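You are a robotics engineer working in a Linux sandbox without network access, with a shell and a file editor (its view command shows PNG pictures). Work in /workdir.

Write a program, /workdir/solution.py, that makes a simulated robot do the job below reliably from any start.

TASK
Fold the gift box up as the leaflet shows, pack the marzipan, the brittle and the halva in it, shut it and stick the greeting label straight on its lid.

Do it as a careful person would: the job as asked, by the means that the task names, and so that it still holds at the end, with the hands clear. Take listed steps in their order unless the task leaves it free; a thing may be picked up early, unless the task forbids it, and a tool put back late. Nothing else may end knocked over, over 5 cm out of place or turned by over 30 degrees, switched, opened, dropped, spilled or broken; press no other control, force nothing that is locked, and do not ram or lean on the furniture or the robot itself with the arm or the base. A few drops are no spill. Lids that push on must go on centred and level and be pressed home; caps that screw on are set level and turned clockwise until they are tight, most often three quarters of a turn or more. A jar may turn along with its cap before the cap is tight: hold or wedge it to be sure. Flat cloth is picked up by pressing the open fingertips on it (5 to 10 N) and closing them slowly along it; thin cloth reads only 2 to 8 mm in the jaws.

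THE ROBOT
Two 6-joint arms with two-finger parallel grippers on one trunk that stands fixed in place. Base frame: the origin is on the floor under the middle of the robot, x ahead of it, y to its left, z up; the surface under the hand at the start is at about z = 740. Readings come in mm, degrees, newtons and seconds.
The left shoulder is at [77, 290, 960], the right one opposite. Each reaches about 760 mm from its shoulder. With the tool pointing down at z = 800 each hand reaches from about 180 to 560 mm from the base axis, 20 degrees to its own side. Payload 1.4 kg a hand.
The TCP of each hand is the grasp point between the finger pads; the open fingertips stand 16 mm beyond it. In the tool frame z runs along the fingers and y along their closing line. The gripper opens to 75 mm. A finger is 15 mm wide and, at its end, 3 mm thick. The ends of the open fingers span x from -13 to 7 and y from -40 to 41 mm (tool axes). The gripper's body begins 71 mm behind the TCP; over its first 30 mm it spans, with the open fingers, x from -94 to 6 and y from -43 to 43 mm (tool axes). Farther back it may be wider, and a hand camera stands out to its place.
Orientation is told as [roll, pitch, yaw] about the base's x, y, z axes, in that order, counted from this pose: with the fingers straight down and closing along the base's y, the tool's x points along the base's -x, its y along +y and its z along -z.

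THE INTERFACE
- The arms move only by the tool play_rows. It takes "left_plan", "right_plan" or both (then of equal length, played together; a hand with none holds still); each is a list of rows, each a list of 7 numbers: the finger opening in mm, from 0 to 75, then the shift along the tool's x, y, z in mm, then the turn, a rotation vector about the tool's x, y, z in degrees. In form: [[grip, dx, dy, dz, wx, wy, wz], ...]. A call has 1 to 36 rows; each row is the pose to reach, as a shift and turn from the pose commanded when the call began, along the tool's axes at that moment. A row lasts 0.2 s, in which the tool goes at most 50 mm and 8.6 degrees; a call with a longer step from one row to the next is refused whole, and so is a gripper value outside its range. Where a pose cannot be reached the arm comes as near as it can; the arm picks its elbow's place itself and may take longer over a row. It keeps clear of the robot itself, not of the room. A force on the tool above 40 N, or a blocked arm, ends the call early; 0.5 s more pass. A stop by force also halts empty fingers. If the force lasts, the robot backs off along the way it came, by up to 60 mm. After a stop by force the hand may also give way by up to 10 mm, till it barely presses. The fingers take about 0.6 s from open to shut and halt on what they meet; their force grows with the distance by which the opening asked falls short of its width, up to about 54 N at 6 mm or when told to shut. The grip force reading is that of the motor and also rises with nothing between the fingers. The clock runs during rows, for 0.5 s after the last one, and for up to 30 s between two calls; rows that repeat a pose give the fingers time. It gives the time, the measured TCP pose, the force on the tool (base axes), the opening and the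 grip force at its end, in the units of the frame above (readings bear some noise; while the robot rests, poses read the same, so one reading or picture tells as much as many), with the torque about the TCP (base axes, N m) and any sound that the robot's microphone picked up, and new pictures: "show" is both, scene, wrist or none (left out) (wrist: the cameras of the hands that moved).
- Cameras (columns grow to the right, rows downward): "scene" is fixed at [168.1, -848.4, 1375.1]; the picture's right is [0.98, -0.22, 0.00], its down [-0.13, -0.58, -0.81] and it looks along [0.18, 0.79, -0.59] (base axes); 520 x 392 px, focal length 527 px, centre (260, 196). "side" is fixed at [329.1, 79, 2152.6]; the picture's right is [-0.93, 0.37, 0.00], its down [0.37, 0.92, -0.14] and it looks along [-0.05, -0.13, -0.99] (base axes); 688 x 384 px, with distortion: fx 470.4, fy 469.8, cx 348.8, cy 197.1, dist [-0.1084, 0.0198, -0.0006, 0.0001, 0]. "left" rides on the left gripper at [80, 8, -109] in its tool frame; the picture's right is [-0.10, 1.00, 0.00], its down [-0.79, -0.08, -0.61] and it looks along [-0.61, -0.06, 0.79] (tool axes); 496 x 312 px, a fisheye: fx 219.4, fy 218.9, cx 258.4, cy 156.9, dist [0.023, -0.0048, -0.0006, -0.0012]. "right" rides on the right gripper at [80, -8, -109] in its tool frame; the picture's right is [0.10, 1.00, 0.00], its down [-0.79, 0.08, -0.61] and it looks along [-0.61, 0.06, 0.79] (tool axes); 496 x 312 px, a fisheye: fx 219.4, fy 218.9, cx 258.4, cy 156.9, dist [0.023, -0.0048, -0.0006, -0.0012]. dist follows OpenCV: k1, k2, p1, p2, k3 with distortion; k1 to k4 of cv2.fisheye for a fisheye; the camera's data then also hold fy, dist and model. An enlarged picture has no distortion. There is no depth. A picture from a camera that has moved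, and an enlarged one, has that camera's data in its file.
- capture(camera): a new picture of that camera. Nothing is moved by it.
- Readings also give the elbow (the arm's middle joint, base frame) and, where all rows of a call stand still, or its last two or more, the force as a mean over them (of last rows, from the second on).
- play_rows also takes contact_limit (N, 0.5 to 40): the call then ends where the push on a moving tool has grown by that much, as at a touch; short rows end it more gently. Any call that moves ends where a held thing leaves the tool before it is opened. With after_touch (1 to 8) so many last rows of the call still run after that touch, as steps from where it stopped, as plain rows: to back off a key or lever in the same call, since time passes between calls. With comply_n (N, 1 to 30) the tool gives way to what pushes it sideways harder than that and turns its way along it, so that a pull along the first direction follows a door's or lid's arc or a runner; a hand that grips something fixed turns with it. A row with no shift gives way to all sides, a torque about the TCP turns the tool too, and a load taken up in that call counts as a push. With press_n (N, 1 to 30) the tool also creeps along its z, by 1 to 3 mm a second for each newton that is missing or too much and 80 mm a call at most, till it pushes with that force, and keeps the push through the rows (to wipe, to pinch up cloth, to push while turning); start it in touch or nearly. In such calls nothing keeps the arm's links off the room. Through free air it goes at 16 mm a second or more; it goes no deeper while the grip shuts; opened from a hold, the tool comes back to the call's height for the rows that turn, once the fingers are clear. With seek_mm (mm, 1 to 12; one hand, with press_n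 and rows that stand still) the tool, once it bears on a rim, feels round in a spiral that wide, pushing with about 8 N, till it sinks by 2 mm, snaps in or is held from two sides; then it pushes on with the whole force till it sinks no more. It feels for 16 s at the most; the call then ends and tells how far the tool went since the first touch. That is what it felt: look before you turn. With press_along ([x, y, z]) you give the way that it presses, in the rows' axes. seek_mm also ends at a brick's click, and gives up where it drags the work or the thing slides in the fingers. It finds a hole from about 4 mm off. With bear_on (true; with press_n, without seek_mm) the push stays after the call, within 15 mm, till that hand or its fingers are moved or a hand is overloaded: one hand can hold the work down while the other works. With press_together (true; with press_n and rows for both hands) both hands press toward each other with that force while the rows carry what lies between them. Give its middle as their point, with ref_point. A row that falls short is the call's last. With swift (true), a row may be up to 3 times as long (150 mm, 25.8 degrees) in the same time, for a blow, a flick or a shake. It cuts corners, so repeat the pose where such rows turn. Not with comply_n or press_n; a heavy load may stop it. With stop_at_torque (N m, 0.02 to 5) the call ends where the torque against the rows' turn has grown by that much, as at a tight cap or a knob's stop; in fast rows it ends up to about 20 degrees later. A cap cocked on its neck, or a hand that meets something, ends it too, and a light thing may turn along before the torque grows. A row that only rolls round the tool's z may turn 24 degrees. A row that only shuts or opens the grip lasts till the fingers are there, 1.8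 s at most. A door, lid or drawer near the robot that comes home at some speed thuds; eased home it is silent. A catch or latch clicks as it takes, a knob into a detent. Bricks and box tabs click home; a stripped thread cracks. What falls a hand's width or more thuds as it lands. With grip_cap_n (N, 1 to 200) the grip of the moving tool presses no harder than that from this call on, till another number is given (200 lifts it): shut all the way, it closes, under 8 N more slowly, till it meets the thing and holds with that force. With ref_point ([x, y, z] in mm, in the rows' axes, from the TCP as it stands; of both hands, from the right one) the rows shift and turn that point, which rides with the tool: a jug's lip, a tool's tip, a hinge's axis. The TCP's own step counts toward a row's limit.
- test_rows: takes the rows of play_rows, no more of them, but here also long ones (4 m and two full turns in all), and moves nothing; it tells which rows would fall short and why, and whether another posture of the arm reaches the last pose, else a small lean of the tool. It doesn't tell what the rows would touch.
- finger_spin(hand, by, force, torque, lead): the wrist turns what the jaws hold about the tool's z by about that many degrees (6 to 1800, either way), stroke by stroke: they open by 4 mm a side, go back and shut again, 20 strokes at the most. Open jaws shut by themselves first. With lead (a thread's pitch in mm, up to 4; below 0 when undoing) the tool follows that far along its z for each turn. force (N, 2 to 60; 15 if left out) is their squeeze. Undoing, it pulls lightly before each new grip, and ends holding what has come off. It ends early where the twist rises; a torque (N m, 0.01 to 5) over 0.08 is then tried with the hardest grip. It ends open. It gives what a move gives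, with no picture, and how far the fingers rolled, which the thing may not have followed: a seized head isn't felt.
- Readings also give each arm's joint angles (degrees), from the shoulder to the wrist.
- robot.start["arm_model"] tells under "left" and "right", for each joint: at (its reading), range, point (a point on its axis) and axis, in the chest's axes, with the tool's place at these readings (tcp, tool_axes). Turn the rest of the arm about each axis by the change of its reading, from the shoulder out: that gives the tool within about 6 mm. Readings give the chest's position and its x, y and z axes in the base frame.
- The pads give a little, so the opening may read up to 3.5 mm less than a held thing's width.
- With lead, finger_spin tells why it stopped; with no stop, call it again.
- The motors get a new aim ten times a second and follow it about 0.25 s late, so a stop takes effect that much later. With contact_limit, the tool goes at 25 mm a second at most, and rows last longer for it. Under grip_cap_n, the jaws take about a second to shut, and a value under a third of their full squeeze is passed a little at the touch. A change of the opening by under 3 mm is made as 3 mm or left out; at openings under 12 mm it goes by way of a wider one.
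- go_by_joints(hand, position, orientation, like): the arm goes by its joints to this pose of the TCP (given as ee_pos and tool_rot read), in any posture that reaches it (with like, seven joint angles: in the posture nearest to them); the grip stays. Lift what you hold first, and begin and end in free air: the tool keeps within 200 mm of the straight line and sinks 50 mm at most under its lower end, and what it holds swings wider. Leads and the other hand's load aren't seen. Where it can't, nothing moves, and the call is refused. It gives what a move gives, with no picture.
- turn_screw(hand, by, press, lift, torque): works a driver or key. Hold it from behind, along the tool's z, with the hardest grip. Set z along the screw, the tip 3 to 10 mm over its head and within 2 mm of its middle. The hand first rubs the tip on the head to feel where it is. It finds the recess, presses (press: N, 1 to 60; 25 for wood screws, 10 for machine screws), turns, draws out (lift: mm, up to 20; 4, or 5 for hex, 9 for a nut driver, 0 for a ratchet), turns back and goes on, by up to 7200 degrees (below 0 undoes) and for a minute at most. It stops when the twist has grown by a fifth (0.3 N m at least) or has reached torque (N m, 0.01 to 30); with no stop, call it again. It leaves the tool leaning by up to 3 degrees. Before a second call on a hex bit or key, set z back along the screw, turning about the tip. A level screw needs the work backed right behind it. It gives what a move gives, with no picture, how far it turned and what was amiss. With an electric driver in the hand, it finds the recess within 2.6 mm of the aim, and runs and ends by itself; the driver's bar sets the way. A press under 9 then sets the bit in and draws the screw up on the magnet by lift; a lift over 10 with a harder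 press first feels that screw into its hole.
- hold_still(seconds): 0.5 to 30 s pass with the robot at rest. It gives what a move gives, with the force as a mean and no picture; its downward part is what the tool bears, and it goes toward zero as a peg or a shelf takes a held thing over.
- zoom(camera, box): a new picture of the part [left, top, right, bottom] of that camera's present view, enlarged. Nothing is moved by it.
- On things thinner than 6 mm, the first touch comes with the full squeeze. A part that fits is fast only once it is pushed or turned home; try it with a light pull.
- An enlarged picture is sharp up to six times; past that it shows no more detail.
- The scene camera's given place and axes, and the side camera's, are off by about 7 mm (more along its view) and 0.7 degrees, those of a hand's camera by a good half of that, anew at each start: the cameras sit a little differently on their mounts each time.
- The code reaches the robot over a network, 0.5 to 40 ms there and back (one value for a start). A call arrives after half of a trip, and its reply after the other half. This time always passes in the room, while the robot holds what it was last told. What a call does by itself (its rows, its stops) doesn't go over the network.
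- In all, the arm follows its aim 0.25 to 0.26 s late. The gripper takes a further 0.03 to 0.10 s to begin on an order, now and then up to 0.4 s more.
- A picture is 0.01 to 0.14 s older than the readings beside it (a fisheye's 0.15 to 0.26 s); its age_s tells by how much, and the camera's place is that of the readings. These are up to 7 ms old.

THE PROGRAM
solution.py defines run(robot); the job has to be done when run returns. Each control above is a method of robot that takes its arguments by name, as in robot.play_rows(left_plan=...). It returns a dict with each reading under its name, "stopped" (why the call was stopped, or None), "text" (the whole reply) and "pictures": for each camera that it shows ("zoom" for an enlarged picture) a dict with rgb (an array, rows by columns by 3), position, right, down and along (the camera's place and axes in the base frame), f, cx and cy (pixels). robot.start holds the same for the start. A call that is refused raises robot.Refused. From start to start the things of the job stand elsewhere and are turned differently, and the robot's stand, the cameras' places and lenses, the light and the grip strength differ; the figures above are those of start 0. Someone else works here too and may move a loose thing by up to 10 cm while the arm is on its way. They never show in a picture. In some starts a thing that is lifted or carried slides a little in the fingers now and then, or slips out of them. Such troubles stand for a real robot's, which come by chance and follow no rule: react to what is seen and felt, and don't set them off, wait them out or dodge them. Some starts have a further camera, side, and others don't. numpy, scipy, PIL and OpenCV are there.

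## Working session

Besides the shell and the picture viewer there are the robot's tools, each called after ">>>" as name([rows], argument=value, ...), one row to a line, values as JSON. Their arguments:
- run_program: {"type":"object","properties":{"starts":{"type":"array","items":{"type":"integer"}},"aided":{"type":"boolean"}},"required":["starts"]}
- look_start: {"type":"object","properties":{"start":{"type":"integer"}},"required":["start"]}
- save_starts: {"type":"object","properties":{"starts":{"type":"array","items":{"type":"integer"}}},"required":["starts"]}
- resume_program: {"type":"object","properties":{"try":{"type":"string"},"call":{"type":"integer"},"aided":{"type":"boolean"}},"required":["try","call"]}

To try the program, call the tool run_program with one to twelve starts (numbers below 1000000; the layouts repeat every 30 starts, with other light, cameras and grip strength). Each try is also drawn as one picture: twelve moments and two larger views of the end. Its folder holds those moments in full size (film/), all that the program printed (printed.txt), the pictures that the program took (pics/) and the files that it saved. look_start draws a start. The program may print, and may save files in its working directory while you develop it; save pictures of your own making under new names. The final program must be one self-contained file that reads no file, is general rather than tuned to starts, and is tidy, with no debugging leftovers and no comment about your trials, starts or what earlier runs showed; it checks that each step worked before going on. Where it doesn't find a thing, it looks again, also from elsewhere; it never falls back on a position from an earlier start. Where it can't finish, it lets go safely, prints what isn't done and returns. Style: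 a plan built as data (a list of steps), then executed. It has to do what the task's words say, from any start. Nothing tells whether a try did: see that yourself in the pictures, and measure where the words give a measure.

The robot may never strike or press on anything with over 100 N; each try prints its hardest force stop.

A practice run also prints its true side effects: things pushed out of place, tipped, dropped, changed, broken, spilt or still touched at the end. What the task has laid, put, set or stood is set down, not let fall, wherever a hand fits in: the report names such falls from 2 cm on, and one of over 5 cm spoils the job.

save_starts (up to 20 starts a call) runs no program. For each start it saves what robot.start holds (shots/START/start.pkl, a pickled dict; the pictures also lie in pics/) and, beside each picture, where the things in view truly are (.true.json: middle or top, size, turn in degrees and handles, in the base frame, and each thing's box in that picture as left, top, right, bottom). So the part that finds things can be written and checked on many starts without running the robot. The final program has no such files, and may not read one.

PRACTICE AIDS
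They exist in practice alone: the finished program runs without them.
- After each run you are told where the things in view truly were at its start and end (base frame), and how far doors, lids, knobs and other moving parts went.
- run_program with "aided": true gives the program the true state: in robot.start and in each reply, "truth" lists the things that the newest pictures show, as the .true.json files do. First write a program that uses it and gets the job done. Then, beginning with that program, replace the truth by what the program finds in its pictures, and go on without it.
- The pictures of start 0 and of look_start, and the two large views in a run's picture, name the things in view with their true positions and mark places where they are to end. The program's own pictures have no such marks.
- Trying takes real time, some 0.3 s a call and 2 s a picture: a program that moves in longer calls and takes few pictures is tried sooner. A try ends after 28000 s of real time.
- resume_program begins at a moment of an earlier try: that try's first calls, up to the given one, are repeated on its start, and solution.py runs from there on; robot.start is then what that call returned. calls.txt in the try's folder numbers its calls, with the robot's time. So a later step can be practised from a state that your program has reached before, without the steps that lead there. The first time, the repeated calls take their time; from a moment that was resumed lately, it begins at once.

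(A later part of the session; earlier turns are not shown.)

```bash
cd /workdir; cat dev/side.py dev/lid.py dev/label.py
```

```text
ROOT=(YTOP+YIN)/2
def on_flap(h,outer,fold,r=42):
    """Distance from the middle and height of a spot on the outside of a side flap's inner wall, r from its crease."""
    p=tf(frames(side_angles('outer'+LR[h],outer,fold))['inner'+LR[h]],[0,S[h]*(YIN+r),-HALF_T])
    return abs(p[1]),p[2]
class Sides(Fold):
    def lift_side(s,h):
        """Prises up a side flap's edge, then takes hold of it and raises the flap, while the other hand pins the base."""
        def pad(u,z,f=0,fz=0,lean=14,pitch=0,gap=40): return at([-8,S[h]*u,z],hand(h,lean,pitch),[1,S[h]*gap/2,15]),gap,[0,-S[h]*f,-fz]
        def grip(outer,gap=0,f=0,r=34):
            lean=np.interp(outer,(0,30),(20,0)); out,high=(ROOT-YW)*np.array(sincos(outer)[::-1])+r*np.array(sincos(lean))
            return pad(YW+out+2+gap/8,high,f,0,lean,-25,gap)
        if h in s.holding: s.let_go(h); s.home(h)
        if OTHER[h] not in s.holding: s.hold(OTHER[h],(-7,-S[h]*42,HALF_T),Rz(-S[h]*12)@hand(OTHER[h],26,0,90),14,56)
        _,out,high=np.abs(tf(frames(s.ang)['inner'+LR[h]],[0,S[h]*YEDGE,0]))
        if high>42:
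            start=s.ang['outer'+LR[h]]; out=max(out,YW+68*sincos(start)[1])+14
            s.aim(50,**{h:[pad(out,z,0,0,0,-25,50)[0] for z in (170,high+25)]}); s.follow({h:[pad(out,68*sincos(start)[0]+30,0,0,0,-25,50),grip(start,30)]})
        else:
            start=0; s.aim(40,**{h:[pad(240,110)[0],pad(240,30)[0]]})
            s.follow({h:[pad(240,12),pad(240,-1.5),pad(240,-1.5,0,4)]},hold=1); floor=max(-3,tf(inv(s.frame[h])@s.arm[h].pose(),[1,S[h]*20,15])[2])
            s.expect(floor<8,'the finger does not get down beside the flap')
            way=[pad(YEDGE-2,floor,f,fz) for f,fz in ((0,4),(7,4),(7,4),(7,0))]
            for a,f,lean,pitch in ((8,7,14,0),(16,6,14,0),(25,6,16,0),(34,5,19,0),(43,4,23,-5),(52,3,28,-10),(60,2,32,-15),(66,2,34,-20)):
                way.append(pad(ROOT-2+(YEDGE-ROOT)*sincos(a)[1],floor+(YEDGE-ROOT)*sincos(a)[0]-1,f,0,lean,pitch))
            s.follow({h:way+[pad(ROOT+20,45,1,0,34,-23),pad(ROOT+17,34,1,0,32,-25,36),pad(ROOT+15,32,1,0,26,-25,26)]},mm=6); s.wait(1)
        s.follow({h:[grip(start,14),grip(start)]},hold=2,kw=dict(grip_cap_n=10)); s.gripping('the side flap',h)
        s.follow({h:[grip(a,0,a/40,34-a/18) for a in np.linspace(start,90,7)[1:]]}); s.wait(3); rose=np.linalg.norm(s.bot.err(h))<20
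        s.follow({h:[grip(70),grip(52),grip(52,36),grip(52,36),(up(grip(52,36)[0],55),36),pad(205,135,0,0,10,-25,20)]},mm=18,kw=dict(grip_cap_n=200))
        s.expect(rose,'the side flap did not rise'); s.ang.update(side_angles('outer'+LR[h],42,15))
    def hold_side_wall(s,h):
        """Takes the box by a finished side wall and holds it down on the table."""
        if h in s.holding: return
        T=at([-12,S[h]*95,30],hand(h,0,-27)); s.aim(40,**{h:[up(T,110),up(T,60)]})
        s.follow({h:[(T,40),(T,0)]},hold=2,kw=dict(grip_cap_n=30)); s.gripping('the side wall',h)
        s.follow({h:[(T,0,[0,0,-13])]},hold=1); s.holding.add(h)
    def hold_back_wall(s,h):
        """Takes this side's back ear and sets it down on the base, so that the back wall stands upright."""
        def grip(wall): return frames({'back':wall})['back']@inv(frames({'back':90})['back'])@at([28,S[h]*97,33],hand(h,0,-42))
        s.let_go(h); first=grip(s.ang['back']); s.aim(40,**{h:[back_off(first,110),back_off(first,65)]})
        s.follow({h:[(first,40),(first,0)]},hold=2,kw=dict(grip_cap_n=25)); s.gripping('the ear',h)
        s.follow({h:[(grip(80),0),(grip(90),0),(grip(90),0,[0,0,-7])]},hold=1); s.holding.add(h); s.ang['back']=90
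    def jaws(s,h,upper,lower,force=(0,0)):
        """A waypoint with the two fingertips at these places (distance from the middle, height), pushing inward and down."""
        out,rise=lower[0]-upper[0],upper[1]-lower[1]; gap=np.hypot(out,rise); lean=np.degrees(np.arctan2(rise,out))
        x,pitch=(np.interp(lean,(8,35),ends) for ends in ((17,12),(-43,-33))) if upper[0]<100 else (12,-33)
        return at([x,S[h]*upper[0],upper[1]],hand(h,lean,pitch),[1,-S[h]*gap/2,15]),gap,[0,-S[h]*force[0],-force[1]]
    def rolling(s,h):
        """The way on which the lower finger stands a side's outer wall up and the upper one folds the inner wall over the ears."""
        def cradle(outer,height):
            upper=on_flap(h,outer,28); return s.jaws(h,upper,(max(YW+4,upper[0]+40),height))
        way=[s.jaws(h,*k) for k in (((208,130),(222,127)),((208,70),(222,67)),((180,72),(200,62)),((150,78),(184,52)))]
        way+=[cradle(56,50),cradle(72,46),cradle(86,43)]
        return way+[s.jaws(h,*k) for k in (((68,80),(101,38),(0,1)),((64,64),(100,30),(0,2)),((59,46),(101,22),(0,2)),((58,30),(101,17),(0,2)),((66,20),(101,17),(0,2)),((76,17),(101,17),(0,3)))]
    def unroll(s,h,why):
        """Lets a side that is not locked spring open gently, and reports the trouble."""
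        s.follow({h:[w[:2] for w in s.rolling(h)[:0:-1]]+[s.jaws(h,(215,80),(235,77)),s.jaws(h,(215,135),(235,132))]},mm=12); raise Trouble(why)
    def astride(s,h,z,gap=0,down=0,x=17,pitch=-43):
        """A waypoint with a rolled side wall between the fingers, and the palm pressing on its top."""
        return at([x,S[h]*95,z],hand(h,0,pitch)),gap,[0,0,-down]
    def press_side(s,h,*presses):
        """Bears on a rolled wall with the palm, by these openings and forces in turn, till its tabs click."""
        for gap,down in presses:
            if 'click' in s.bot.heard or s.bot.r[h+'_wrist_force'][2]>30 and down>-s.arm[h].F[2]: continue
            s.arm[h].bearing=PALM
            try: s.follow({h:[s.astride(h,8 if down else 20,gap,down)]},hold=4,kw=dict(grip_cap_n=200)); print('   press',gap,down,ints(s.bot.r[h+'_wrist_force']),ints(s.bot.err(h)),s.arm[h].gap)
            except Trouble as trouble: s.expect('click' in s.bot.heard or 'force' in str(trouble),trouble)
            finally: s.arm[h].bearing=TIP
    def roll_side(s,h):
        """Rolls a side over the ears and pinches it, so that its tabs slide along the base to their slots."""
        s.bot.heard.clear(); s.follow({h:s.rolling(h)},mm=7); s.press_side(h,(17,6),(13,8),(9.5,8),(6,8))
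        if 'click' not in s.bot.heard and not 6<s.arm[h].gap<13: s.unroll(h,'the side wall is not folded over the ears')
        s.ang.update({'outer'+LR[h]:90,'top'+LR[h]:67,'inner'+LR[h]:113,'earF'+LR[h]:90,'earB'+LR[h]:90})
    def lock_side(s,h):
        """Presses the tabs home. The pinch is eased now and then, lest it bear the push."""
        for down in (13,18,23):
            s.press_side(h,(6,down),(9.5,down),(6,down),(9.5,down),(17,0),(13,10),(9.5,10))
        if 'click' not in s.bot.heard: s.follow({h:[s.astride(h,20,17)]}); s.unroll(h,'the tabs did not click')
        s.locked.add(h); s.ang.update({'top'+LR[h]:82,'inner'+LR[h]:98,'front':88,'back':88})
        s.follow({h:[s.astride(h,17,s.arm[h].grip)]+[s.astride(h,17,26)]*3},kw=dict(grip_cap_n=200))
        s.follow({h:[s.astride(h,28,30),s.astride(h,55,30,0,5,-36),s.astride(h,110,30,0,-10,-27)]},mm=15); s.let_go(OTHER[h]); s.survey()
# The lid's angle as it is shut, the pinching hand's pitch, and its front fingertip's distance from the tuck flap's crease.
LID_KEYS=np.transpose([(20,0,45),(32,-6,45),(46,-17,45),(58,-28,44),(66,-33,42),(73,-35,38)])
class Lid(Pack):
    def tuck_grip(s,h,out=50,depth=38,**ang):
        """The tool's pose (box frame) with the tuck flap between the pads, the tips this deep below its edge."""
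        return frames({**s.ang,**ang})['tuck']@at([300.6-depth,S[h]*out,0],Ry(90)@hand(h,15,0,90))
    def leave_tuck(s,h):
        if h in s.holding:
            s.holding.remove(h); s.follow({h:[(s.tuck_grip(h),44)]*3+[(s.tuck_grip(h,160,25),44)]},mm=20,kw=dict(grip_cap_n=200))
    def hold_tuck(s,h):
        """Takes the lid by its tuck flap and holds both upright."""
        if h in s.holding: return
        s.leave_tuck(OTHER[h]); s.let_go(OTHER[h]); s.travel(OTHER[h],s.home_pose(OTHER[h]),0); s.travel(h,s.frame[h]@s.tuck_grip(h,150,25),44); s.look(h,scan=dict(lid=(-3,25)))
        s.follow({h:[(s.tuck_grip(h),44),(s.tuck_grip(h),0)]},mm=15,hold=2,kw=dict(grip_cap_n=30)); s.gripping('the tuck flap',h)
        s.ang.update(lid=0,tuck=0); s.follow({h:[(s.tuck_grip(h),0,[0,0,-3])]}); s.holding.add(h)
    def crease_wing(s,h):
        """Swings a wing of the lid far in, and farther again, till it stays square to the lid."""
        wing='wing'+LR[h]; spots=[(XL+78,S[h]*(YWING+r)) for r in (29,32,34,35)]; most=147
        for _ in range(3):
            keys=[(min(s.ang[wing],20)-20,45,0,0),(45,48,-6,0),(95,48,-26,0),(most,42,-46,0)]
            s.travel(h,s.frame[h]@at((30,S[h]*190,140),hand(h,45,-8)),0); s.look(h,must=False)
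            s.follow({OTHER[h]:[(s.tuck_grip(OTHER[h]),0,[0,S[h]*2,-6])],h:[(at((82,S[h]*170,143),hand(h,45,0)),0)]+s.stroke(h,wing,keys,spots)}); s.wait(7)
            leave=s.stroke(h,wing,[keys[3],keys[2],(62,*keys[2][1:])],spots[3])
            s.follow({OTHER[h]:[(s.tuck_grip(OTHER[h]),0,[0,0,-3])],h:[w[:2] for w in leave]+[(back_off(leave[-1][0],70),0)]},mm=18)
            s.ang[wing]=85; s.look(h,scan={wing:(0,110)}); print('   wing',round(most),round(s.ang[wing]))
            if s.ang[wing]>87: break
            most=min(160,most+(92-s.ang[wing])/.62*(s.ang[wing]>78))
        s.expect(s.ang[wing]>80,'the wing springs back'); s.creased.add(wing)
    def pin_box(s,h):
        """Presses the box on the table by the top of a side wall, clear of the lid."""
        def pin(out): return s.frame[h]@at([-44,S[h]*out,65.5],hand(h,38,-15))
        if h in s.holding: return
        s.travel(h,up(back_off(pin(93),40),10),0); s.look(h)
        for out in (93.5,89,97):
            s.move(mm=8,hold=2,**{h:up(pin(out),12)}); T=up(s.trimmed(h,pin(out)),np.clip(s.bot.err(h)[2],-7,7))
            s.move(mm=4,hold=2,**{h:[T,(T,0,[0,0,-10])]}); print('   pin',ints(tf(inv(s.frame[h])@s.arm[h].pose(),TIP)),ints(s.bot.r[h+'_wrist_force']))
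            if s.bot.err(h)[2]>-8: return s.holding.add(h)
            s.move(mm=8,**{h:[T,up(T,25)]})
        raise Trouble('the finger misses the top of the wall')
    def fold_tuck(s,h):
        """Turns the tuck flap well past square, with the lid leaning back to leave the hand room."""
        def grip(lid,tuck): return s.tuck_grip(h,lid=lid,tuck=tuck),0,[.014*tuck,0,0]
        s.follow({h:[grip(-.27*a,a) for a in range(0,121,12)]},hold=1); s.wait(4)
        s.follow({h:[grip(*k)[:2] for k in ((-18,100),(0,80),(18,64),(3,64))]}); s.ang.update(lid=0,tuck=64); s.holding.remove(h)
        s.follow({h:[(s.tuck_grip(h),30)]*3+[(s.tuck_grip(h,60,-40),30)]},mm=20,kw=dict(grip_cap_n=200)); s.wait(.5)
    def lid_pinch(s,h,lid,tuck,spare=0,less=0):
        """A waypoint with one finger behind the lid and the other on its tuck flap."""
        pitch,r=(np.interp(lid,LID_KEYS[0],row) for row in LID_KEYS[1:]); R=hand(h,0,pitch-2*less,90)
        F=frames(dict(back=90,lid=lid,tuck=tuck)); front=tf(F['tuck'],[XT+r-less,S[h]*32,-HALF_T])
        gap=(tf(inv(F['lid']),front)[2]+HALF_T)/abs(R[:,1]@F['lid'][:3,2])+spare
        return at(front,R,[1,np.sign(-R[0,1])*gap/2,15]),min(OPEN,gap),1.5*(tuck>50)*R[:,2]
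    def lower_lid(s,h):
        """Pinches the tuck flap toward the lid, and swings the lid down till the flap is inside the front wall."""
        if s.ang['lid']>68: return
        def first(): return s.lid_pinch(h,s.ang['lid'],min(45,s.ang['tuck']-20),28,5)
        s.travel(h,s.frame[h]@planar(0,S[h]*40,0,8)@first()[0],first()[1]); s.look(h,must=False,scan=dict(lid=s.ang['lid']+np.array([-12,15]))); lid=s.ang['lid']
        keys=[(lid,70,30,4),(lid,95,30,2),(lid+2,114,30,1),(lid+4,116,0,1),(max(20,lid+5),118)]
        s.follow({h:[first()]+[s.lid_pinch(h,*k) for k in keys]},mm=8,hold=1); s.wait(1)
        for angles in (LID_KEYS[0,1:3],LID_KEYS[0,3:]):
            s.follow({h:[s.lid_pinch(h,max(a,lid+5),118) for a in angles]},mm=8,hold=1); print('   lid',ints(s.bot.err(h)),s.state(('lid','tuck')))
            if np.linalg.norm(s.bot.err(h))>16:
                s.creased-={wing for wing in s.creased if s.ang[wing]<87 and lid<30}; raise Trouble('the lid does not go down')
        s.ang.update(lid=73,tuck=95)
    def press_lid(s,h):
        """Presses the lid home with the finger that lies on it."""
        def press(lid,pitch,gap,force=0):
            R=hand(h,0,pitch,90)
            return at(tf(frames(dict(back=90,lid=lid))['lid'],[XT-40,S[h]*32,-HALF_T]),R,[1,np.sign(R[0,1])*gap/2,15]),gap,[0,0,-force]
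        s.let_go(OTHER[h])
        if tf(s.arm[h].goal,TIP)[2]>870: s.travel(h,s.frame[h]@up(press(70,0,62)[0],30),62)
        else: s.follow({h:[press(74,-28,38,2),press(74,-14,48,2)]},mm=6)
        s.follow({h:[press(75,0,62,2),press(90,0,62,2),press(90,0,62,9)]},mm=6,hold=3); s.wait(6)
        s.follow({h:[press(90,0,62),(up(press(90,0,62)[0],60),62)]},mm=10); s.ang.update(lid=84,tuck=90,wingL=90,wingR=90)
        s.survey(lid=(0,92),tuck=(0,100)); s.expect(s.ang['lid']>84,'the lid is not shut')
LID_TOP=64.6; LID_MIDDLE=1.8; PINCHED=11; DROOP=5
# A white label looks a little larger than it is, and so this much nearer to the left hand's camera.
GLARE=np.array([-2,5,0])
class Label(Lid):
    def label_grip(s):
        """How the right hand can both take the label and lay it: the tool's pose at the pinched spot, with the label straight ahead."""
        def cost(G):
            take=s.label@planar(PINCHED-42.5,0,0)@T_(Ry(45),[0,0,0])@G; lay=s.B@T_(Ry(34),[-30,0,70])@G
            return sum(s.posture('right',T)[1] for T in (take,back_off(take,50),lay,up(lay,60)))
        options=[(side,lean,at([0,0,0],Ry(-90)@hand('right',lean,0,side))) for side in (90,-90) for lean in range(-20,41,10)]
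        return min(options,key=lambda o:10*cost(o[2])+abs(o[1])*.1+(o[0]<0))[2]
    def spot_label(s):
        """Looks for the label with the right hand's camera. Returns how far it is from where it was last seen."""
        v=s.view('right'); old=s.label; T,share,shown=fit_block(v,'label',old,(12,12,5,.01,.01,10))
        if share*shown<.6:
            T,share=find_label(v)
            if share<.5: return np.inf
        print('   label',f'{share:.2f} {shown:.2f}',ints(T[:3,3]-old[:3,3]))
        s.label=T; return np.linalg.norm(T[:2,3]-old[:2,3])+abs(yaw_of(inv(old)@T))
    def take_label(s):
        """Pinches the end of the label that stands over the feeder's edge, and peels it off."""
        h='right'; gap=36; s.let_go('left'); s.park('left')
        def pinch(x=0,z=0): return s.label@T_(Ry(45),[PINCHED-41+x,0,z])@s.pinch
        for _ in range(4):
            s.pinch=s.label_grip(); s.travel(h,back_off(pinch(0,15),70),gap); off=s.spot_label()
            if off==np.inf: s.label=s.hunt('label')['label']
            if off>40: continue
            s.reach(h,back_off(pinch(),35))
            if s.spot_label()<10 and s.reach(h,pinch(),s.trimmed(h,pinch())): break
        else: raise Trouble('the hand does not get to the label')
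        s.check_pinch(); s.shut(h,25); s.wait(1)
        s.move(mm=8,hold=2,**{h:[pinch(-6,8),pinch(-25,25),pinch(-45,75)]})
    def stick_label(s):
        """Holds the label over the lid till the left hand's camera sees it straight, lays it down from its far end and pins it."""
        h='right'; free=85-PINCHED; end=np.array([LID_MIDDLE+42.5,0,LID_TOP])+GLARE
        def held(tilt,slope,rise=0):
            si,co=sincos(slope); return T_(Ry(tilt),end+[-free*co*(1-((tilt-slope)/170)**2),0,rise+free*si])@s.pinch
        tilt=next((a for a in (28,33,38) if s.in_reach(h,s.frame[h]@held(a,0))),44); F=s.frame[h]; slope=tilt+DROOP; print('   tilt',tilt)
        s.travel(h,F@held(tilt,slope,45),0,[np.array([(0,0,90.)])])
        s.travel('left',s.frame['left']@back_off(at([20,5,95],hand('left',32,0,90)),65),0)
        for _ in range(5):
            s.move(mm=10,hold=2,**{h:[F@held(tilt,slope,z) for z in (20,12)]}); s.look('left')
            L,share,shown=fit_block(s.view('left'),'label',s.frame['left']@at(end+[0,0,12],Ry(slope),[42.5,0,0]),(8,8,6,4,6,5),(22,14,8,4,3))
            L=inv(s.frame['left'])@L; tip=tf(L,[42.5,0,0]); turn=np.degrees(np.arctan2(-L[0,1],L[1,1]))
            print(f'   {share:.2f} {shown:.2f}',tip-end,logR(L[:3,:3]),s.label_truth())
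            s.expect(share*shown>.45,'the label is not in the jaws')
            if np.linalg.norm((tip-end-[0,0,12])*[1,1,.5])<2.2 and abs(turn)<1: break
            F=F@interp(np.eye(4),planar(*end[:2],0,end[2]+12)@inv(planar(*tip[:2],turn,tip[2])),.85)
        s.move(mm=5,hold=2,**{h:[F@held(tilt,a) for a in np.linspace(slope,10,5)]})
        P=at([18,8,LID_TOP],hand('left',35,0,90)); s.follow({'left':[(up(P,25),0),(P,0),(P,0,[0,0,-7])]},hold=3); s.holding={'left'}
        T=held(tilt,10); s.move(hold=4,kw=dict(grip_cap_n=200),**{h:(F@T,12)})
        s.move(mm=5,**{h:(F@planar(-28,0,0)@T,12)}); s.move(mm=20,**{h:[(F@planar(x,y,0,z)@T,12) for x,y,z in ((-40,-25,45),(-25,-140,80))]})
        s.travel(h,s.home_pose(h),OPEN)
    def smooth_label(s):
        """Presses the label on all along its length."""
        way=[]; s.holding=set()
        for x in np.linspace(36,-36,6):
            P=at([LID_MIDDLE+x,0,LID_TOP],hand('left',20,0,90)); way+=[(up(P,14),0),(P,0),(P,0,[0,0,-8]),(P,0,[0,0,-8]),(P,0),(up(P,14),0),(up(P,14),0)]
        s.follow({'left':[(up(inv(s.frame['left'])@s.arm['left'].goal,14),0)]*2+way+[(up(P,60),0)]}); s.survey(); s.labelled=True
```

```bash
cd /workdir; cat dev/lg.sh; C=190 dev/lg.sh 188 19 09 | grep -v "^   hold\|^to \|HEARD" | head -80
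```

```text
#!/bin/sh
# lg.sh RUN START [from step]
awk -v f="${3:-0}" 'BEGIN{p=(f==0)} /^[0-9]+ [a-z_]+ /{if($1>=f-1)p=1} p' /workdir/runs/$1_start$2/log.txt | sed -E 's/ [A-Z]{3,6}=-?[0-9]+//g; s/ [a-zA-Z]+=(8[6-9]|9[0-3])\b//g' | cut -c1-${C:-190}
8 raise_front @ 92 397,-21,13,0 back=75 earBL=6 front=51
9 flatten_front_ears @ 99 397,-21,13,0 back=75 earBL=6 front=42
   HITCH stopped in row 30 (left hand): the force on the tool passed its limit at 40 N (the reading 370,-80,804 F0,2,3 F5,2,0
   HITCH stopped in row 10 (left hand): the arm was blocked; the commanded pose is now the measured 406,33,759 381,-79,789 F0,0,3 F-1,0,2
fold the front wall up: stopped in row 10 (left hand): the arm was blocked; the commanded pose is now the measured one
11 recover @ 114 395,-24,14,0 earBL=6 earBR=14 earFR=6
12 fetch_box @ 114 395,-24,14,0 earBL=6 earBR=14 earFR=6
   ahead 0
13 crease_ear right F @ 126 395,-24,14,0 back=74 earBL=6 front=68
14 fetch_box @ 126 395,-24,14,0 back=74 earBL=6 front=68
   ahead -6
15 crease_ear right B @ 138 395,-24,14,0 back=71 earBL=7 earBR=85 front=70
16 fetch_box @ 138 395,-24,14,0 back=71 earBL=7 earBR=85 front=70
   ahead 0
17 crease_ear left F @ 152 396,-24,14,0  back=71 earBR=84 front=68
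18 fetch_box @ 152 396,-24,14,0  back=71 earBR=84 front=68
   ahead 0
19 crease_ear left B @ 164 396,-24,14,0 back=68 earBR=84 front=67
   to 382,-10,20
lift the right side flap: the front wall is not in the jaws
21 recover @ 180 396,-24,14,0 earBR=84
   to 382,-10,20
lift the right side flap: the front wall is not in the jaws
23 recover @ 195 396,-24,14,0 earBR=84
   to 382,-10,20
lift the right side flap: the front wall is not in the jaws
25 recover @ 210 396,-24,14,0 earBR=84
   to 382,-10,20
lift the right side flap: the front wall is not in the jaws
```

```bash
cd /workdir; cat runs/188_start19/log.txt | cut -c1-220 | sed -n 1,75p; cat dev/place.py
```

```text
0 find_blank @ 4 258,31,4,0  
1 calibrate @ 23 258,31,4,0  
   found marzipan=0.89 brittle=1.00 halva=0.00 label=0.86
   found marzipan=0.89 brittle=1.00 halva=0.88 label=0.86
    marz 4,-6,-1    brit 6,-4,-1    halv 5,-4,-2    gree -4,-6,-1
2 find_things @ 28 258,31,4,0  
3 drag_blank @ 31 258,31,4,0  
4 prise_back_ears @ 40 262,31,4,0  earBL=18 earBR=16
   to 390,-30,5
5 raise_back @ 48 385,-22,7,0 BACK=86 earBL=56 earBR=57
to right
6 crease_back @ 64 390,-18,9,0 BACK=78 earBL=6 earBR=14
to right 10
   hold -0.3 -1.0 -4,2,22
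   hold 1.7 -2.3 -6,5,22
7 lift_front @ 85 393,-19,11,0 EARFR=30 EARBR=14 back=78 earBL=6 front=27
to right
8 raise_front @ 92 397,-21,13,0 EARFR=31 EARBR=14 back=75 earBL=6 front=51
9 flatten_front_ears @ 99 397,-21,13,0 EARBR=14 back=75 earBL=6 front=42
to right
   HITCH stopped in row 30 (left hand): the force on the tool passed its limit at 40 N (the reading 370,-80,804 F0,2,3 F5,2,0
   HITCH stopped in row 10 (left hand): the arm was blocked; the commanded pose is now the measured 406,33,759 381,-79,789 F0,0,3 F-1,0,2
fold the front wall up: stopped in row 10 (left hand): the arm was blocked; the commanded pose is now the measured one
11 recover @ 114 395,-24,14,0 FRONT=73 BACK=74 earBL=6 earBR=14 earFR=6
12 fetch_box @ 114 395,-24,14,0 FRONT=73 BACK=74 earBL=6 earBR=14 earFR=6
   hold 0.1 -1.4 -4,5,19
   ahead 0
13 crease_ear right F @ 126 395,-24,14,0 EARBR=15 back=74 earBL=6 earFR=86 front=68
14 fetch_box @ 126 395,-24,14,0 EARBR=15 back=74 earBL=6 earFR=86 front=68
   hold 0.4 -1.3 3,1,22
   ahead -6
15 crease_ear right B @ 138 395,-24,14,0 EARFR=86 back=71 earBL=7 earBR=85 front=70
16 fetch_box @ 138 395,-24,14,0 EARFR=86 back=71 earBL=7 earBR=85 front=70
   hold 0.3 -1.7 -3,-3,19
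   ahead 0
17 crease_ear left F @ 152 396,-24,14,0  back=71 earBR=84 earFL=86 earFR=86 front=68
18 fetch_box @ 152 396,-24,14,0  back=71 earBR=84 earFL=86 earFR=86 front=68
   hold -0.5 -1.8 -5,-4,19
   ahead 0
19 crease_ear left B @ 164 396,-24,14,0 EARFL=86 back=68 earBL=86 earBR=84 earFR=86 front=67
   to 382,-10,20
lift the right side flap: the front wall is not in the jaws
21 recover @ 180 396,-24,14,0 FRONT=65 BACK=68 earBL=86 earBR=84 earFL=86 earFR=86
   to 382,-10,20
lift the right side flap: the front wall is not in the jaws
23 recover @ 195 396,-24,14,0 FRONT=63 BACK=68 earBL=86 earBR=84 earFL=86 earFR=86
   to 382,-10,20
lift the right side flap: the front wall is not in the jaws
25 recover @ 210 396,-24,14,0 FRONT=62 BACK=68 earBL=86 earBR=84 earFL=86 earFR=86
   to 382,-10,20
lift the right side flap: the front wall is not in the jaws
def rectangle(T,length,width): return tf(T,[(x,y,0) for x in np.linspace(-length/2,length/2,13) for y in np.linspace(-width/2,width/2,13) if length/2 in(x,-x) or width/2 in(y,-y)])
# The room that the work takes beside the box, clear of each neighbour: from x, to x, out to y (box frame).
FLAT=[(-124,124,153),(-63,63,232),(124,240,142),(240,302,84)]
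ROOM=dict(
    flat=dict(feeder=FLAT+[(-20,170,235)],board=FLAT),
    lid=dict(feeder=[(-130,130,150)],board=[(-63,63,100)],sweets=[(-63,63,150)]),
    walls=dict(feeder=[(-63,63,226),(-130,170,215)],board=[(-63,63,232)]),
    right=dict(feeder=[(-16,88,278)],board=[(-63,63,232)]),
    left=dict(feeder=[(-150,150,170)],board=[(-63,63,232),(-16,10,246)],sweets=[(-40,45,262)]))
class Placing(Finding):
    def clearance(s,places,room):
        near=dict(feeder=np.vstack([rectangle(s.label,85,60),rectangle(s.label@planar(40,0,0),120,118)]),board=rectangle(s.board,250,130),
                  sweets=np.vstack([rectangle(T,*SIZE[n][:2]) for n,T in s.sweets.items()]))
        least=np.full(len(places),99.); si,co=sincos(places[:,2:])
        for name,spans in room.items():
            dx,dy=near[name][:,0]-places[:,:1],near[name][:,1]-places[:,1:2]; x,y=co*dx+si*dy,np.abs(co*dy-si*dx)
            for x0,x1,out in spans:
                a,b=np.maximum(x0-x,x-x1),y-out; least=np.minimum(least,np.where((a>0)&(b>0),np.hypot(a,b),np.maximum(a,b)).min(1))
        return least
    def best_place(s,work,low,high,effort=None):
        """Where to put the box, with x between low and high, so that the work has room; None if it has that already."""
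        now=place_of(s.B); low=max(low,s.least_x); high=max(low,high)
        places=np.array([now]+[(x,y,a) for x in np.arange(low,high+1,10) for y in range(-140,101,10) for a in range(-20,21,5)])
        x,y,a=places.T; aside=np.abs(a-5)*2.5+np.abs(y+20)*.6 if work=='lid' else np.abs(a)*.6+np.abs(y)*.1+6*np.maximum(0,np.abs(a)-10)*(work=='walls')
        cost=3*np.maximum(0,28-s.clearance(places,ROOM[work]))+3*np.maximum(0,4-s.clearance((places+now)/2,dict(board=ROOM[work]['board'])))
        cost+=aside+(x-low)*.2+np.abs(x-np.clip(x,low-8,high+8))*5+np.maximum(0,364+1.3*np.abs(a)-x)*1.2
        cost[0]-=14; best=np.argmin(cost)
        if effort: best=min(np.argsort(cost)[:50],key=lambda i:cost[i]+effort(planar(*places[i],CARD_Z)))
        return planar(*places[best],CARD_Z) if best else None
    def fetch_box(s):
        """Slides the box back if the work has pushed it far out."""
        if s.B[0,3]>438: s.slide_box('walls',375,400)
    def slide_box(s,work,low,high):
        """Takes the box by its front wall, which also sets that wall upright, and slides it to where the next work has room."""
        place=s.best_place(work,low,high)
        if place is None and s.locked: return
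        if place is None: place=s.B
        print('   to',ints([*place[:2,3],yaw_of(place)]))
        h='right' if place[1,3]+s.B[1,3]<0 else 'left'
        for g in H: s.let_go(g)
        s.survey(); s.park(OTHER[h]); wall=91
        def grip(depth): return frames({'front':wall})['front']@at([-XL+depth,S[h]*42,0],Ry(-90)@hand(h,15,0,90))
        s.aim(30,**{h:[grip(-70),grip(-20)]}); s.follow({h:[(grip(24),30),(grip(24),0)]},hold=2,kw=dict(grip_cap_n=25)); s.gripping('the front wall',h)
        s.shift_box(place)
        s.follow({h:[(grip(24),0)]},mm=12,deg=3,hold=2); s.follow({h:[(grip(24),30)]*3+[(grip(-60),30)]},mm=20,kw=dict(grip_cap_n=200)); s.survey()
```

```bash
cd /workdir; cat dev/drv.py
```

```text
_print=print; _log=[]
def print(*a,**k):
    if LOUD: _print(*a,**k)
    with open('log.txt','a') as f: _print(*a,**k,file=f)
LOUD=0
def ints(v): return ','.join(f'{x:.0f}' for x in v)
SHORT={'front wall':'front','back wall':'back','lid':'lid','tuck flap':'tuck'}
for s_,n_ in (('left','L'),('right','R')):
    SHORT.update({s_+' outer wall':'outer'+n_,s_+' wall top':'top'+n_,s_+' inner wall':'inner'+n_,s_+' front ear':'earF'+n_,s_+' back ear':'earB'+n_,s_+' lid wing':'wing'+n_})
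class Rec:
    def __init__(s,robot,n):
        s._r=robot; s.start=robot.start; s.Refused=robot.Refused; s.n=n; s.things={}; s.fresh={}; s.eat(robot.start)
    def eat(s,r):
        for t in r.get('truth',[]):
            s.things[t['name']]=t
            if 'now' in t and t['name'][9:] in SHORT: s.fresh[SHORT[t['name'][9:]]]=t['now']
    def __getattr__(s,n):
        def f(**k):
            if n=='play_rows': s.fresh={}
            r=getattr(s._r,n)(**k); s.n+=1; s.eat(r)
            if 'heard' in r: print('   HEARD',s.n,r['heard'])
            return r
        return f
class Dev(Job):
    def check_things(s):
        T=s.robot.things
        for n,P in {**s.sweets,'greeting label':s.label}.items():
            if n in T: print('   ',n[:4],ints([*(P[:2,3]-T[n]['centre'][:2]),(yaw_of(P)-T[n]['yaw']+45)%90-45]),end='')
        print()
    def rel(s,name,turn=0):
        t=s.robot.things.get(name)
        if not t: return ''
        D=inv(s.true_B())@planar(*t['centre'][:2],t['yaw']+turn,t['centre'][2]); return ints([*D[:3,3],yaw_of(D),t['tilt']])
    def check_pinch(s):
        T,share,shown=fit_block(s.view('right'),'label',s.label,(12,12,5,.01,.01,10)); print('   pinch',f'{share:.2f} {shown:.2f}',ints(tf(inv(T)@s.arm['right'].pose(),TIP)),s.arm['right'].q.round())
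    def label_truth(s): return s.rel('greeting label',90)
    def lies(s,name): s.view('left'); print('   lies',s.rel(name),round(s.packed[name]))
    def view(s,camera):
        v=super().view(camera); s.views.append((s.step,camera,v.p,v.C,{h:(a.pose(),a.gap) for h,a in s.arm.items()},dict(s.robot.things))); return v
    def true_B(s):
        t=s.robot.things.get('gift box')
        if not t: return s.B
        lid=s.robot.things.get('gift box lid')
        if s.ang['lid']>84 and lid and lid['now']>84: return planar(*lid['centre'][:2],np.degrees(np.arctan2(lid['axis'][0],-lid['axis'][1])),CARD_Z)@planar(-LID_MIDDLE,0,0)
        return planar(*t['centre'][:2],t['yaw']+90,CARD_Z)
    def seen(s,hs,f):
        r=s.robot; D=inv(s.true_B())@f.B if r.things else np.eye(4); bad=[f'{n}={f.ang[n]:.0f}({a:.0f})' for n,a in r.fresh.items() if abs(a-f.ang[n])>(25 if n[:3] in ('top','inn') else 7)]
        if bad or not f.sound() or f.share<.66 or np.linalg.norm(D[:2,3])>20 or VERBOSE:
            print(f'  look#{len(s.log)}',''.join(h[0] for h in hs),f.count,f'{f.share:.2f} d{ints([*D[:2,3],yaw_of(D)])}',*bad,*[ints(e[:3]) for e in f.errors if VERBOSE])
        s.log.append(dict(step=s.step,views=[(v.p,v.C,v.pivot,v.error) for v in f.views],hs=hs,hands={h:(a.pose(),a.gap) for h,a in s.arm.items()},B0=s.B,ang0=dict(s.ang),B=f.B,ang=dict(f.ang),shifts=f.shifts,true=dict(r.fresh),trueB=s.true_B() if r.things else None))
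    def peek(s,name='',cam='scene',size=210,at=(10,0,60)):
        p=s.cams.get(cam) or s.robot.capture(camera=cam)['pictures'][cam]; s.cams[cam]=p
        if cam in H: p=s.robot.capture(camera=cam)['pictures'][cam]; s.cams.pop(cam)
        m=tf(s.B,at) if cam not in H else tf(pose(s.bot.r,cam),TIP); u=project(p,m); w=size*p['f']/np.linalg.norm(m-p['position']); hh,ww=p['rgb'].shape[:2]
        r=s.robot.zoom(camera=cam,box=[int(v) for v in (max(0,u[0]-w),max(0,u[1]-w*.7),min(ww,u[0]+w),min(hh,u[1]+w*.7))])
        s.peeks.append((f'{s.step} {name}',r['pictures']['zoom']['rgb']))
    def state(s,names=None): return ' '.join(f'{n}={a:.0f}' for n,a in s.ang.items() if abs(a)>9 and n not in s.robot.fresh and names is None).upper()+' '+ ' '.join(f'{n}={a:.{0 if names is None else 1}f}' for n,a in sorted(s.robot.fresh.items()) if (abs(a)>4 if names is None else n in names))
    def follow(s,ways,**k):
        n=max(map(len,ways.values()))
        if not TRACE or n<=TRACE[0] or not s.step.startswith(TSTEP): return super().follow(ways,**k)
        for i in range(0,n,TRACE[0]):
            r=super().follow({h:w[i:i+TRACE[0]] or w[-1:] for h,w in ways.items()},**k); [s.robot.capture(camera=c) for c in list(s.cams)+list(ways)]
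            print('   ',i,ints([*s.true_B()[:2,3],yaw_of(s.true_B()),s.robot.things['gift box']['tilt']]),s.state(TRACE[1:]).split('  ')[-1],*[f'{ints(tf(inv(s.frame[h])@s.arm[h].pose(),TIP))} e{ints(s.frame[h][:3,:3].T@s.bot.err(h))}' for h in ways],*[f'F{ints(s.bot.r[h+"_wrist_force"])}' for h in H],*[f'dq{(s.arm[h].qc-s.arm[h].q).round(1)}' for h in ways if DQ])
            if TPEEK: s.peek(str(i),**TPEEK)
        return r
    def wait(s,seconds):
        super().wait(seconds)
        if PEEK and seconds>=PEEK: s.peek('wait',**WPEEK); [s.robot.capture(camera=c) for c in WCAM]; [s.robot.capture(camera=c) for c in s.cams]; print('   held',ints([*s.true_B()[:2,3],yaw_of(s.true_B())]) if s.robot.things else '',s.state(WATCH),*[f'e{ints(s.bot.err(h))}' for h in H])
    def attempt(s,stage,steps):
        s.stage=stage.name; s.index=len(stage.steps)-len(steps); super().attempt(stage,steps)
    def perform(s,name,*args):
        s.count+=1; s.index+=1; s.step=f'{s.count}{name}'
        if name=='recover':
            s.troubles.append(f'{s.last}@{s.robot.n}'); s.index=99; s.peek('trouble'); [s.view(h) for h in H]
            if len(s.troubles)>MAXT: raise Finished
        s.last=s.step; super().perform(name,*args); t=s.robot.things.get('gift box')
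        print(s.count,name,*[a for a in args if isinstance(a,str)],'@',s.robot.n,ints([*t['centre'][:2],t['yaw']+90,t['tilt']]) if t else '',s.state())
        d={k:v for k,v in s.__dict__.items() if k not in ('robot','bot','arm','log','peeks','views')}
        pickle.dump({**d,'n':s.robot.n,'things':s.robot.things,'carrying':s.bot.carrying,'heard':s.bot.heard,'arm':{h:a.__dict__|{'K':a.K.__dict__} for h,a in s.arm.items()}},open(f'state{s.count}.pkl','wb'))
        if ' '.join([name,*map(str,args)]).startswith(LAST): raise Finished
class Finished(Exception): pass
def drive(robot,resume=None):
    """resume: (run, number of the last step done)"""
    if resume:
        import glob
        def off(f):
            a=pickle.load(open(f,'rb'))['arm']; return sum(np.abs(a[h]['q']-joints(robot.start,h)).sum() for h in H)
        f=min((f for r in resume.split(',') for f in glob.glob(f'/workdir/runs/{r}*/state*.pkl')),key=lambda f:(round(off(f),1),-int(f.split('state')[-1][:-4])))
        if off(f)>2: _print('NO STATE',f,off(f)); return
        d=pickle.load(open(f,'rb')); s=Dev.__new__(Dev); s.robot=Rec(robot,d.pop('n')); s.robot.things=d.pop('things')
        s.bot=Bot.__new__(Bot); s.bot.robot=s.robot; s.bot.r=robot.start; s.bot.heard=d.pop('heard'); s.bot.carrying=d.pop('carrying') or {}; s.arm=s.bot.arm={}
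        for h,v in d.pop('arm').items():
            a=s.arm[h]=Arm.__new__(Arm); a.__dict__.update(v); a.K=Kin.__new__(Kin); a.K.__dict__.update(v['K'])
        s.__dict__.update(d); s.ang.update(FIX); s.__dict__.update(SET)
    else: s=Dev(Rec(robot,0)); s.cams={c:p for c,p in robot.start['pictures'].items() if c not in H}; s.count=-1
    open('log.txt','w').close(); s.log=[]; s.peeks=[]; s.views=[]; s.troubles=[]; trail=[]; play=s.bot.play; plan=build_plan()
    def logged(ways,*a,**k):
        trail.extend((s.step,h,s.B,w[0],w[1],dict(s.ang),s.frame[h],s.robot.n,[(ways[g][min(i,len(ways[g])-1)][:2] if g in ways else (a.goal,a.grip)) for g,a in s.arm.items() if g!=h][0]) for h,v in ways.items() for i,w in enumerate(v)); return play(ways,*a,**k)
    s.bot.play=logged
    try:
        if resume:
            stage=next(t for t in plan if t.name==s.stage); s.attempt(stage,stage.steps[s.index:])
        s.work(plan); _print('DONE',s.robot.n,'label',s.label_truth(),*[s.rel(n) for n in SWEETS],s.troubles)
    except Finished: _print('END',s.step,s.robot.n,s.troubles)
    except (Trouble,robot.Refused) as e: print('GIVEUP',s.step,e); _print('GIVEUP',s.step,s.robot.n,e,s.troubles); s.peek('trouble'); [s.view(h) for h in H]
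    finally: pickle.dump((s.log,s.peeks),open('log.pkl','wb')); pickle.dump(s.views,open('views.pkl','wb')); pickle.dump(trail,open('trail.pkl','wb'))
DQ=0; WATCH=None; WPEEK={}; WCAM=(); VERBOSE=0; PEEK=3; FIX={}; SET={}; TRACE=None; TPEEK=None; TSTEP=""; MAXT=3
def trace_moves(cams=('scene',),**pk):
    def move(s,**k):
        r=s.bot.move(**k); [s.robot.capture(camera=c) for c in cams]; B=s.true_B()
        print('   mv',s.robot.n,ints([*B[:2,3],yaw_of(B)]),s.label_truth(),*[f'{h[0]}:{ints(tf(inv(s.frame[h])@s.arm[h].pose(),TIP))} e{ints(s.bot.err(h))}' for h in H if h in k],*[f'F{ints(s.bot.r[h+"_wrist_force"])}' for h in H],s.state(WATCH or ()).split('  ')[-1])
        if pk: s.peek(**pk)
        return r
    Dev.move=move
```

```bash
cd /workdir; cat dev/sh2.py; sed -n 100,116p runs/188_start19/calls.txt | cut -c1-260; W=500 N=3 python3 dev/sh2.py 188_start19 0 p
```

```text
exec(open('/workdir/dev/lib.py').read())
import os
def getrun(a): return sorted(glob.glob('/workdir/runs/*'),key=os.path.getmtime)[-1] if a=='-' else glob.glob(f'/workdir/runs/{a}*')[0]
def views_of(e): return [View(p,C,[(*e['hands'][h],h==c) for h in H],pv[:3,3],er[[0,3]]) for c,(p,C,pv,er) in zip(e['hs'],e['views'])]
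if __name__=='__main__':
    log,peeks=pickle.load(open(getrun(sys.argv[1])+'/log.pkl','rb')); ims=[]; W=int(os.environ.get('W',400))
    for a in sys.argv[2:]:
        if a[0]=='p':
            for i in (eval(f'[{a[1:]}]') if a[1:] else range(len(peeks))): ims.append((f'p{i} {peeks[i][0]}',(255*(peeks[i][1]/255.)**.7).astype(np.uint8)))
        else:
            for i in eval(f'[{a}]'):
                e=log[i]
                for v,E in zip(views_of(e),e['shifts']): ims.append((f"{i} {e['step']}",draw_edges(v,E@e['B'],e['ang'],max(1,W/496))))
    out=[]
    for n,a in ims:
        a=cv2.resize(a,(W,int(a.shape[0]*W/a.shape[1])),interpolation=cv2.INTER_AREA); cv2.putText(a,n,(3,14),0,.5,(255,255,0),1,cv2.LINE_AA); out.append(a)
    save('a.png',tile(out,min(len(out),int(os.environ.get('N',4)))))
100 220.1 s play_rows
101 220.1 s capture
102 226.6 s play_rows
103 229.6 s play_rows
104 229.6 s zoom
105 229.6 s capture
106 229.6 s capture
107 232.2 s play_rows
108 234.7 s play_rows
109 238.1 s play_rows
110 238.8 s go_by_joints
111 242.2 s play_rows
112 242.9 s go_by_joints
113 243.0 s capture
114 243.0 s capture
115 245.6 s play_rows
116 247.2 s play_rows
```

View /workdir/v/a.png

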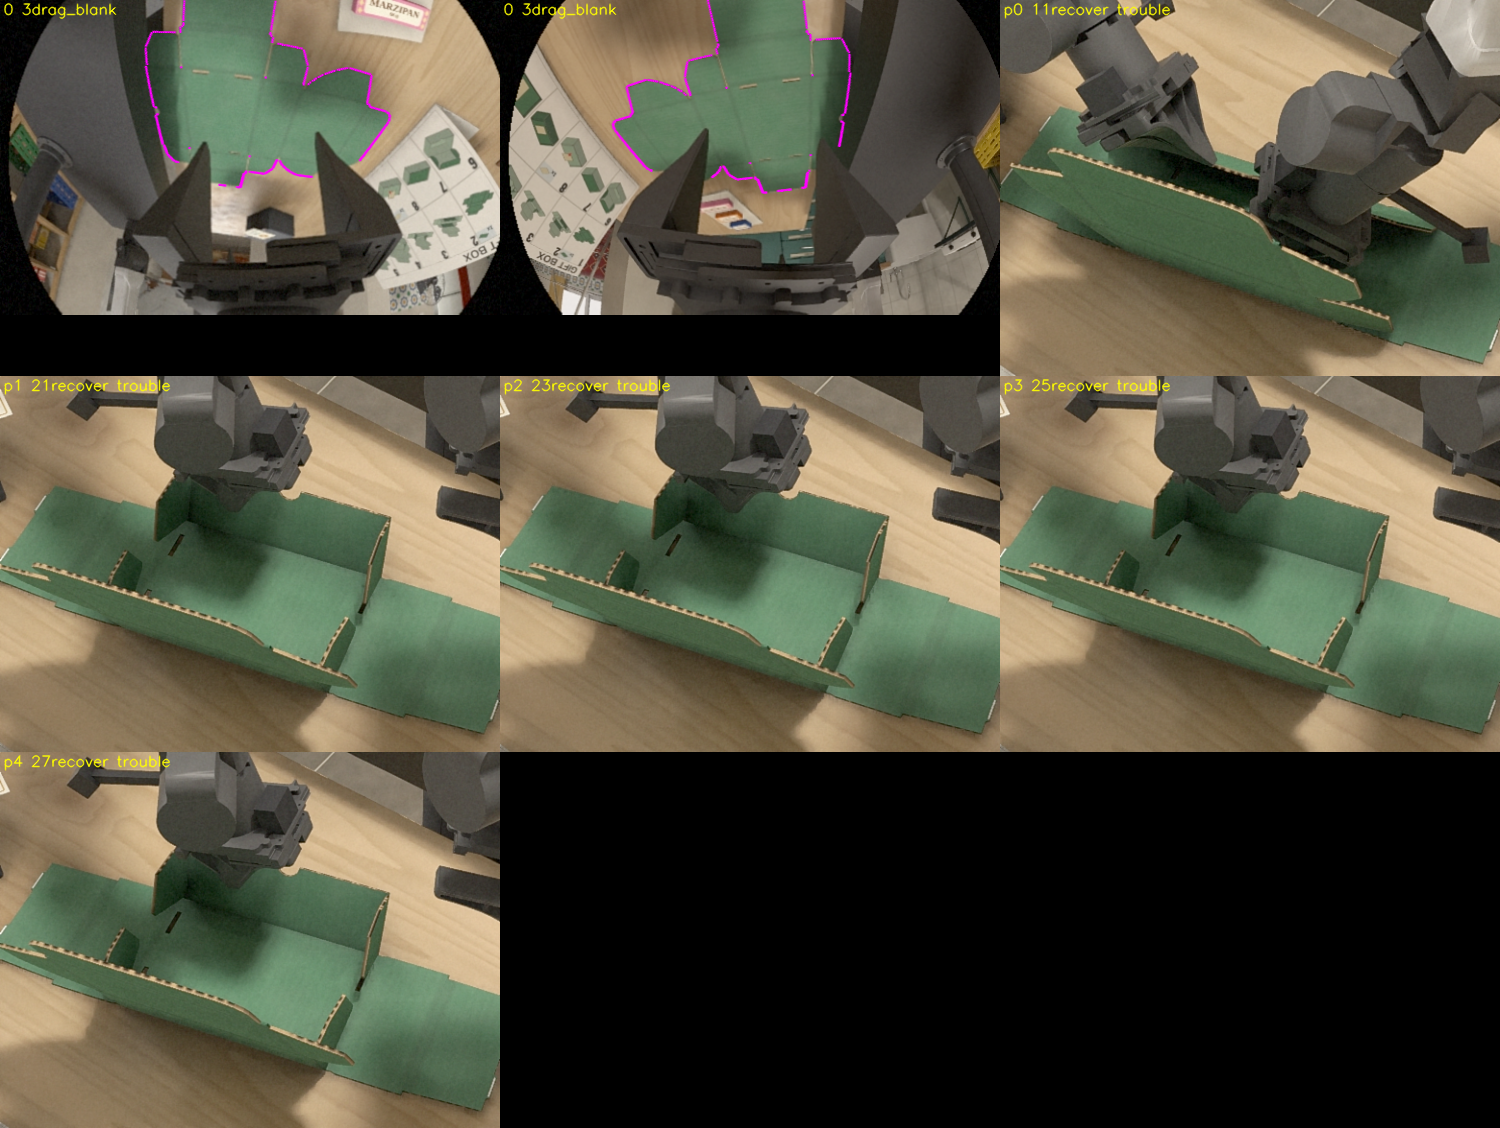

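```bash
cd /workdir; C=170 dev/lg.sh 188 21 24 | grep -v "^   hold\|^to \|HEARD" | head -120
```

```text
23 lock_side right @ 209 427,-9,-2,0 innerR=98 topR=81
24 slide_box left @ 209 427,-9,-2,0 innerR=98 topR=81
25 hold_side_wall right @ 213 426,-11,-1,0 innerR=99 topR=82
lift the left side flap: the side flap is not in the jaws
27 recover @ 228 434,-17,-3,0 innerL=5 innerR=98 topR=81
   to 372,0,0
28 slide_box left @ 240 379,-3,0,0 innerL=5 innerR=98 topR=81
29 hold_side_wall right @ 244 377,-6,0,0 innerR=99 topR=82
30 lift_side left @ 253 377,-10,0,0 innerL=11 innerR=98 topL=14 topR=82
31 hold_side_wall right @ 253 377,-10,0,0 innerL=11 innerR=98 topL=14 topR=82
   HITCH stopped in row 5 (left hand): the held thing left the tool; the commanded pose is now the  377,89,762 F-2,0,4 F-1,-0,1
   press 17 6 -4,3,11 2,-6,3 17.5
32 roll_side left @ 257 378,-13,0,0 innerR=98 topR=82
33 lock_side left @ 263 377,-8,0,0 innerR=98 topR=82
   to 372,-20,5
34 slide_box lid @ 275 374,-23,5,0 innerR=98 topR=82
35 park right @ 276 374,-23,5,0 topR=82
   spot marzipan 0.96 0,0,-2 e -3,3,-4
   reach -3,-1,-3
   spot marzipan 0.96 -1,-1,1 e -3,-1,-3
   reach -1,0,3
   gap 31.7 0,-32,180 True 60
36 pick marzipan @ 286 374,-23,5,0 innerR=98 topR=82
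   in hand 0.86 -2,0,2 -0,-0,0
   lies 5,55,10,-0,0 59
37 pack marzipan @ 298 374,-23,5,0
38 park right @ 299 374,-23,5,0
   spot brittle 0.94 -0,0,-1 e -3,1,-4
   reach -2,1,-2
   spot brittle 0.91 -2,-2,-0 e -2,1,-2
   reach 1,1,4
   gap 41.6 0,-32,180 True 70
39 pick brittle @ 310 374,-23,5,0 innerR=98 topR=82
   in hand 0.68 -0,0,2 -0,-1,-0
   lies 6,-54,10,-1,0 -47
40 pack brittle @ 322 374,-23,5,0 innerR=98 topR=82
41 park right @ 323 374,-23,5,0 innerR=98 topR=82
   spot halva 0.93 0,0,-1 e -6,1,-11
   reach -7,-1,-8
   reach -5,-0,-8
   reach -4,-0,-8
   spot halva 0.87 -1,-2,2 e -4,-0,-8
   reach -1,0,4
   gap 45.8 0,-32,180 True 74
42 pick halva @ 336 374,-23,5,0 innerR=98 topR=82
   in hand 0.64 1,0,1 -0,-1,-0
   lies 3,6,10,1,0 11
43 pack halva @ 348 374,-23,5,0 innerR=98 topR=82
44 hold_tuck left @ 353 373,-26,7,0 innerR=98 topR=82
  look#51 r 416 0.63 d-12,2,1
   wing 147 94
45 crease_wing right @ 359 375,-29,8,0 innerR=98 topR=82 wingR=95
46 hold_tuck right @ 365 375,-29,8,0 topR=82 wingR=95
   wing 147 44
   wing 147 90
47 crease_wing left @ 377 367,-36,11,0 topR=82 wingR=95
48 hold_tuck right @ 377 367,-36,11,0 topR=82 wingR=95
   pin -44,91,58 -2,-1,12
49 pin_box left @ 381 366,-36,11,0 wingR=95
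50 fold_tuck right @ 386 369,-34,13,0 tuck=66 wingR=95
51 pin_box left @ 386 369,-34,13,0 tuck=66 wingR=95
   lid 0,1,6  lid=44.0 tuck=119.3
   lid 3,2,17  lid=61.0 tuck=122.8
shut the lid: the lid does not go down
53 recover @ 401 366,-25,14,0 topR=82 tuck=72 wingR=95
   pin -42,90,57 -3,0,11
   pin -45,92,50 -3,-1,9
   pin -46,103,50 -5,-1,9
shut the lid: the finger misses the top of the wall
55 recover @ 420 351,1,16,0 lid=27 topR=82 tuck=72 wingR=95
   pin -78,122,34 -2,-3,4
   pin -47,89,54 -4,2,12
   pin -56,98,57 -4,4,14
shut the lid: the finger misses the top of the wall
  look#64 lr 387 0.32 d-29,-3,-4 lid=55(27) tuck=40(90)
looking again: the box is not to be made out
  look#65 lr 485 0.41 d-29,-11,-3 lid=59(27) tuck=35(90)
looking again: the box is not to be made out
  look#66 lr 402 0.36 d-28,-19,0 lid=59(27) tuck=39(90)
looking again: the box is not to be made out
57 recover @ 447 286,-4,-7,35 lid=27 wingR=95
  look#67 l 33 0.25 d-36,-2,53 tuck=73(90)
shut the lid: the box is not to be made out
```

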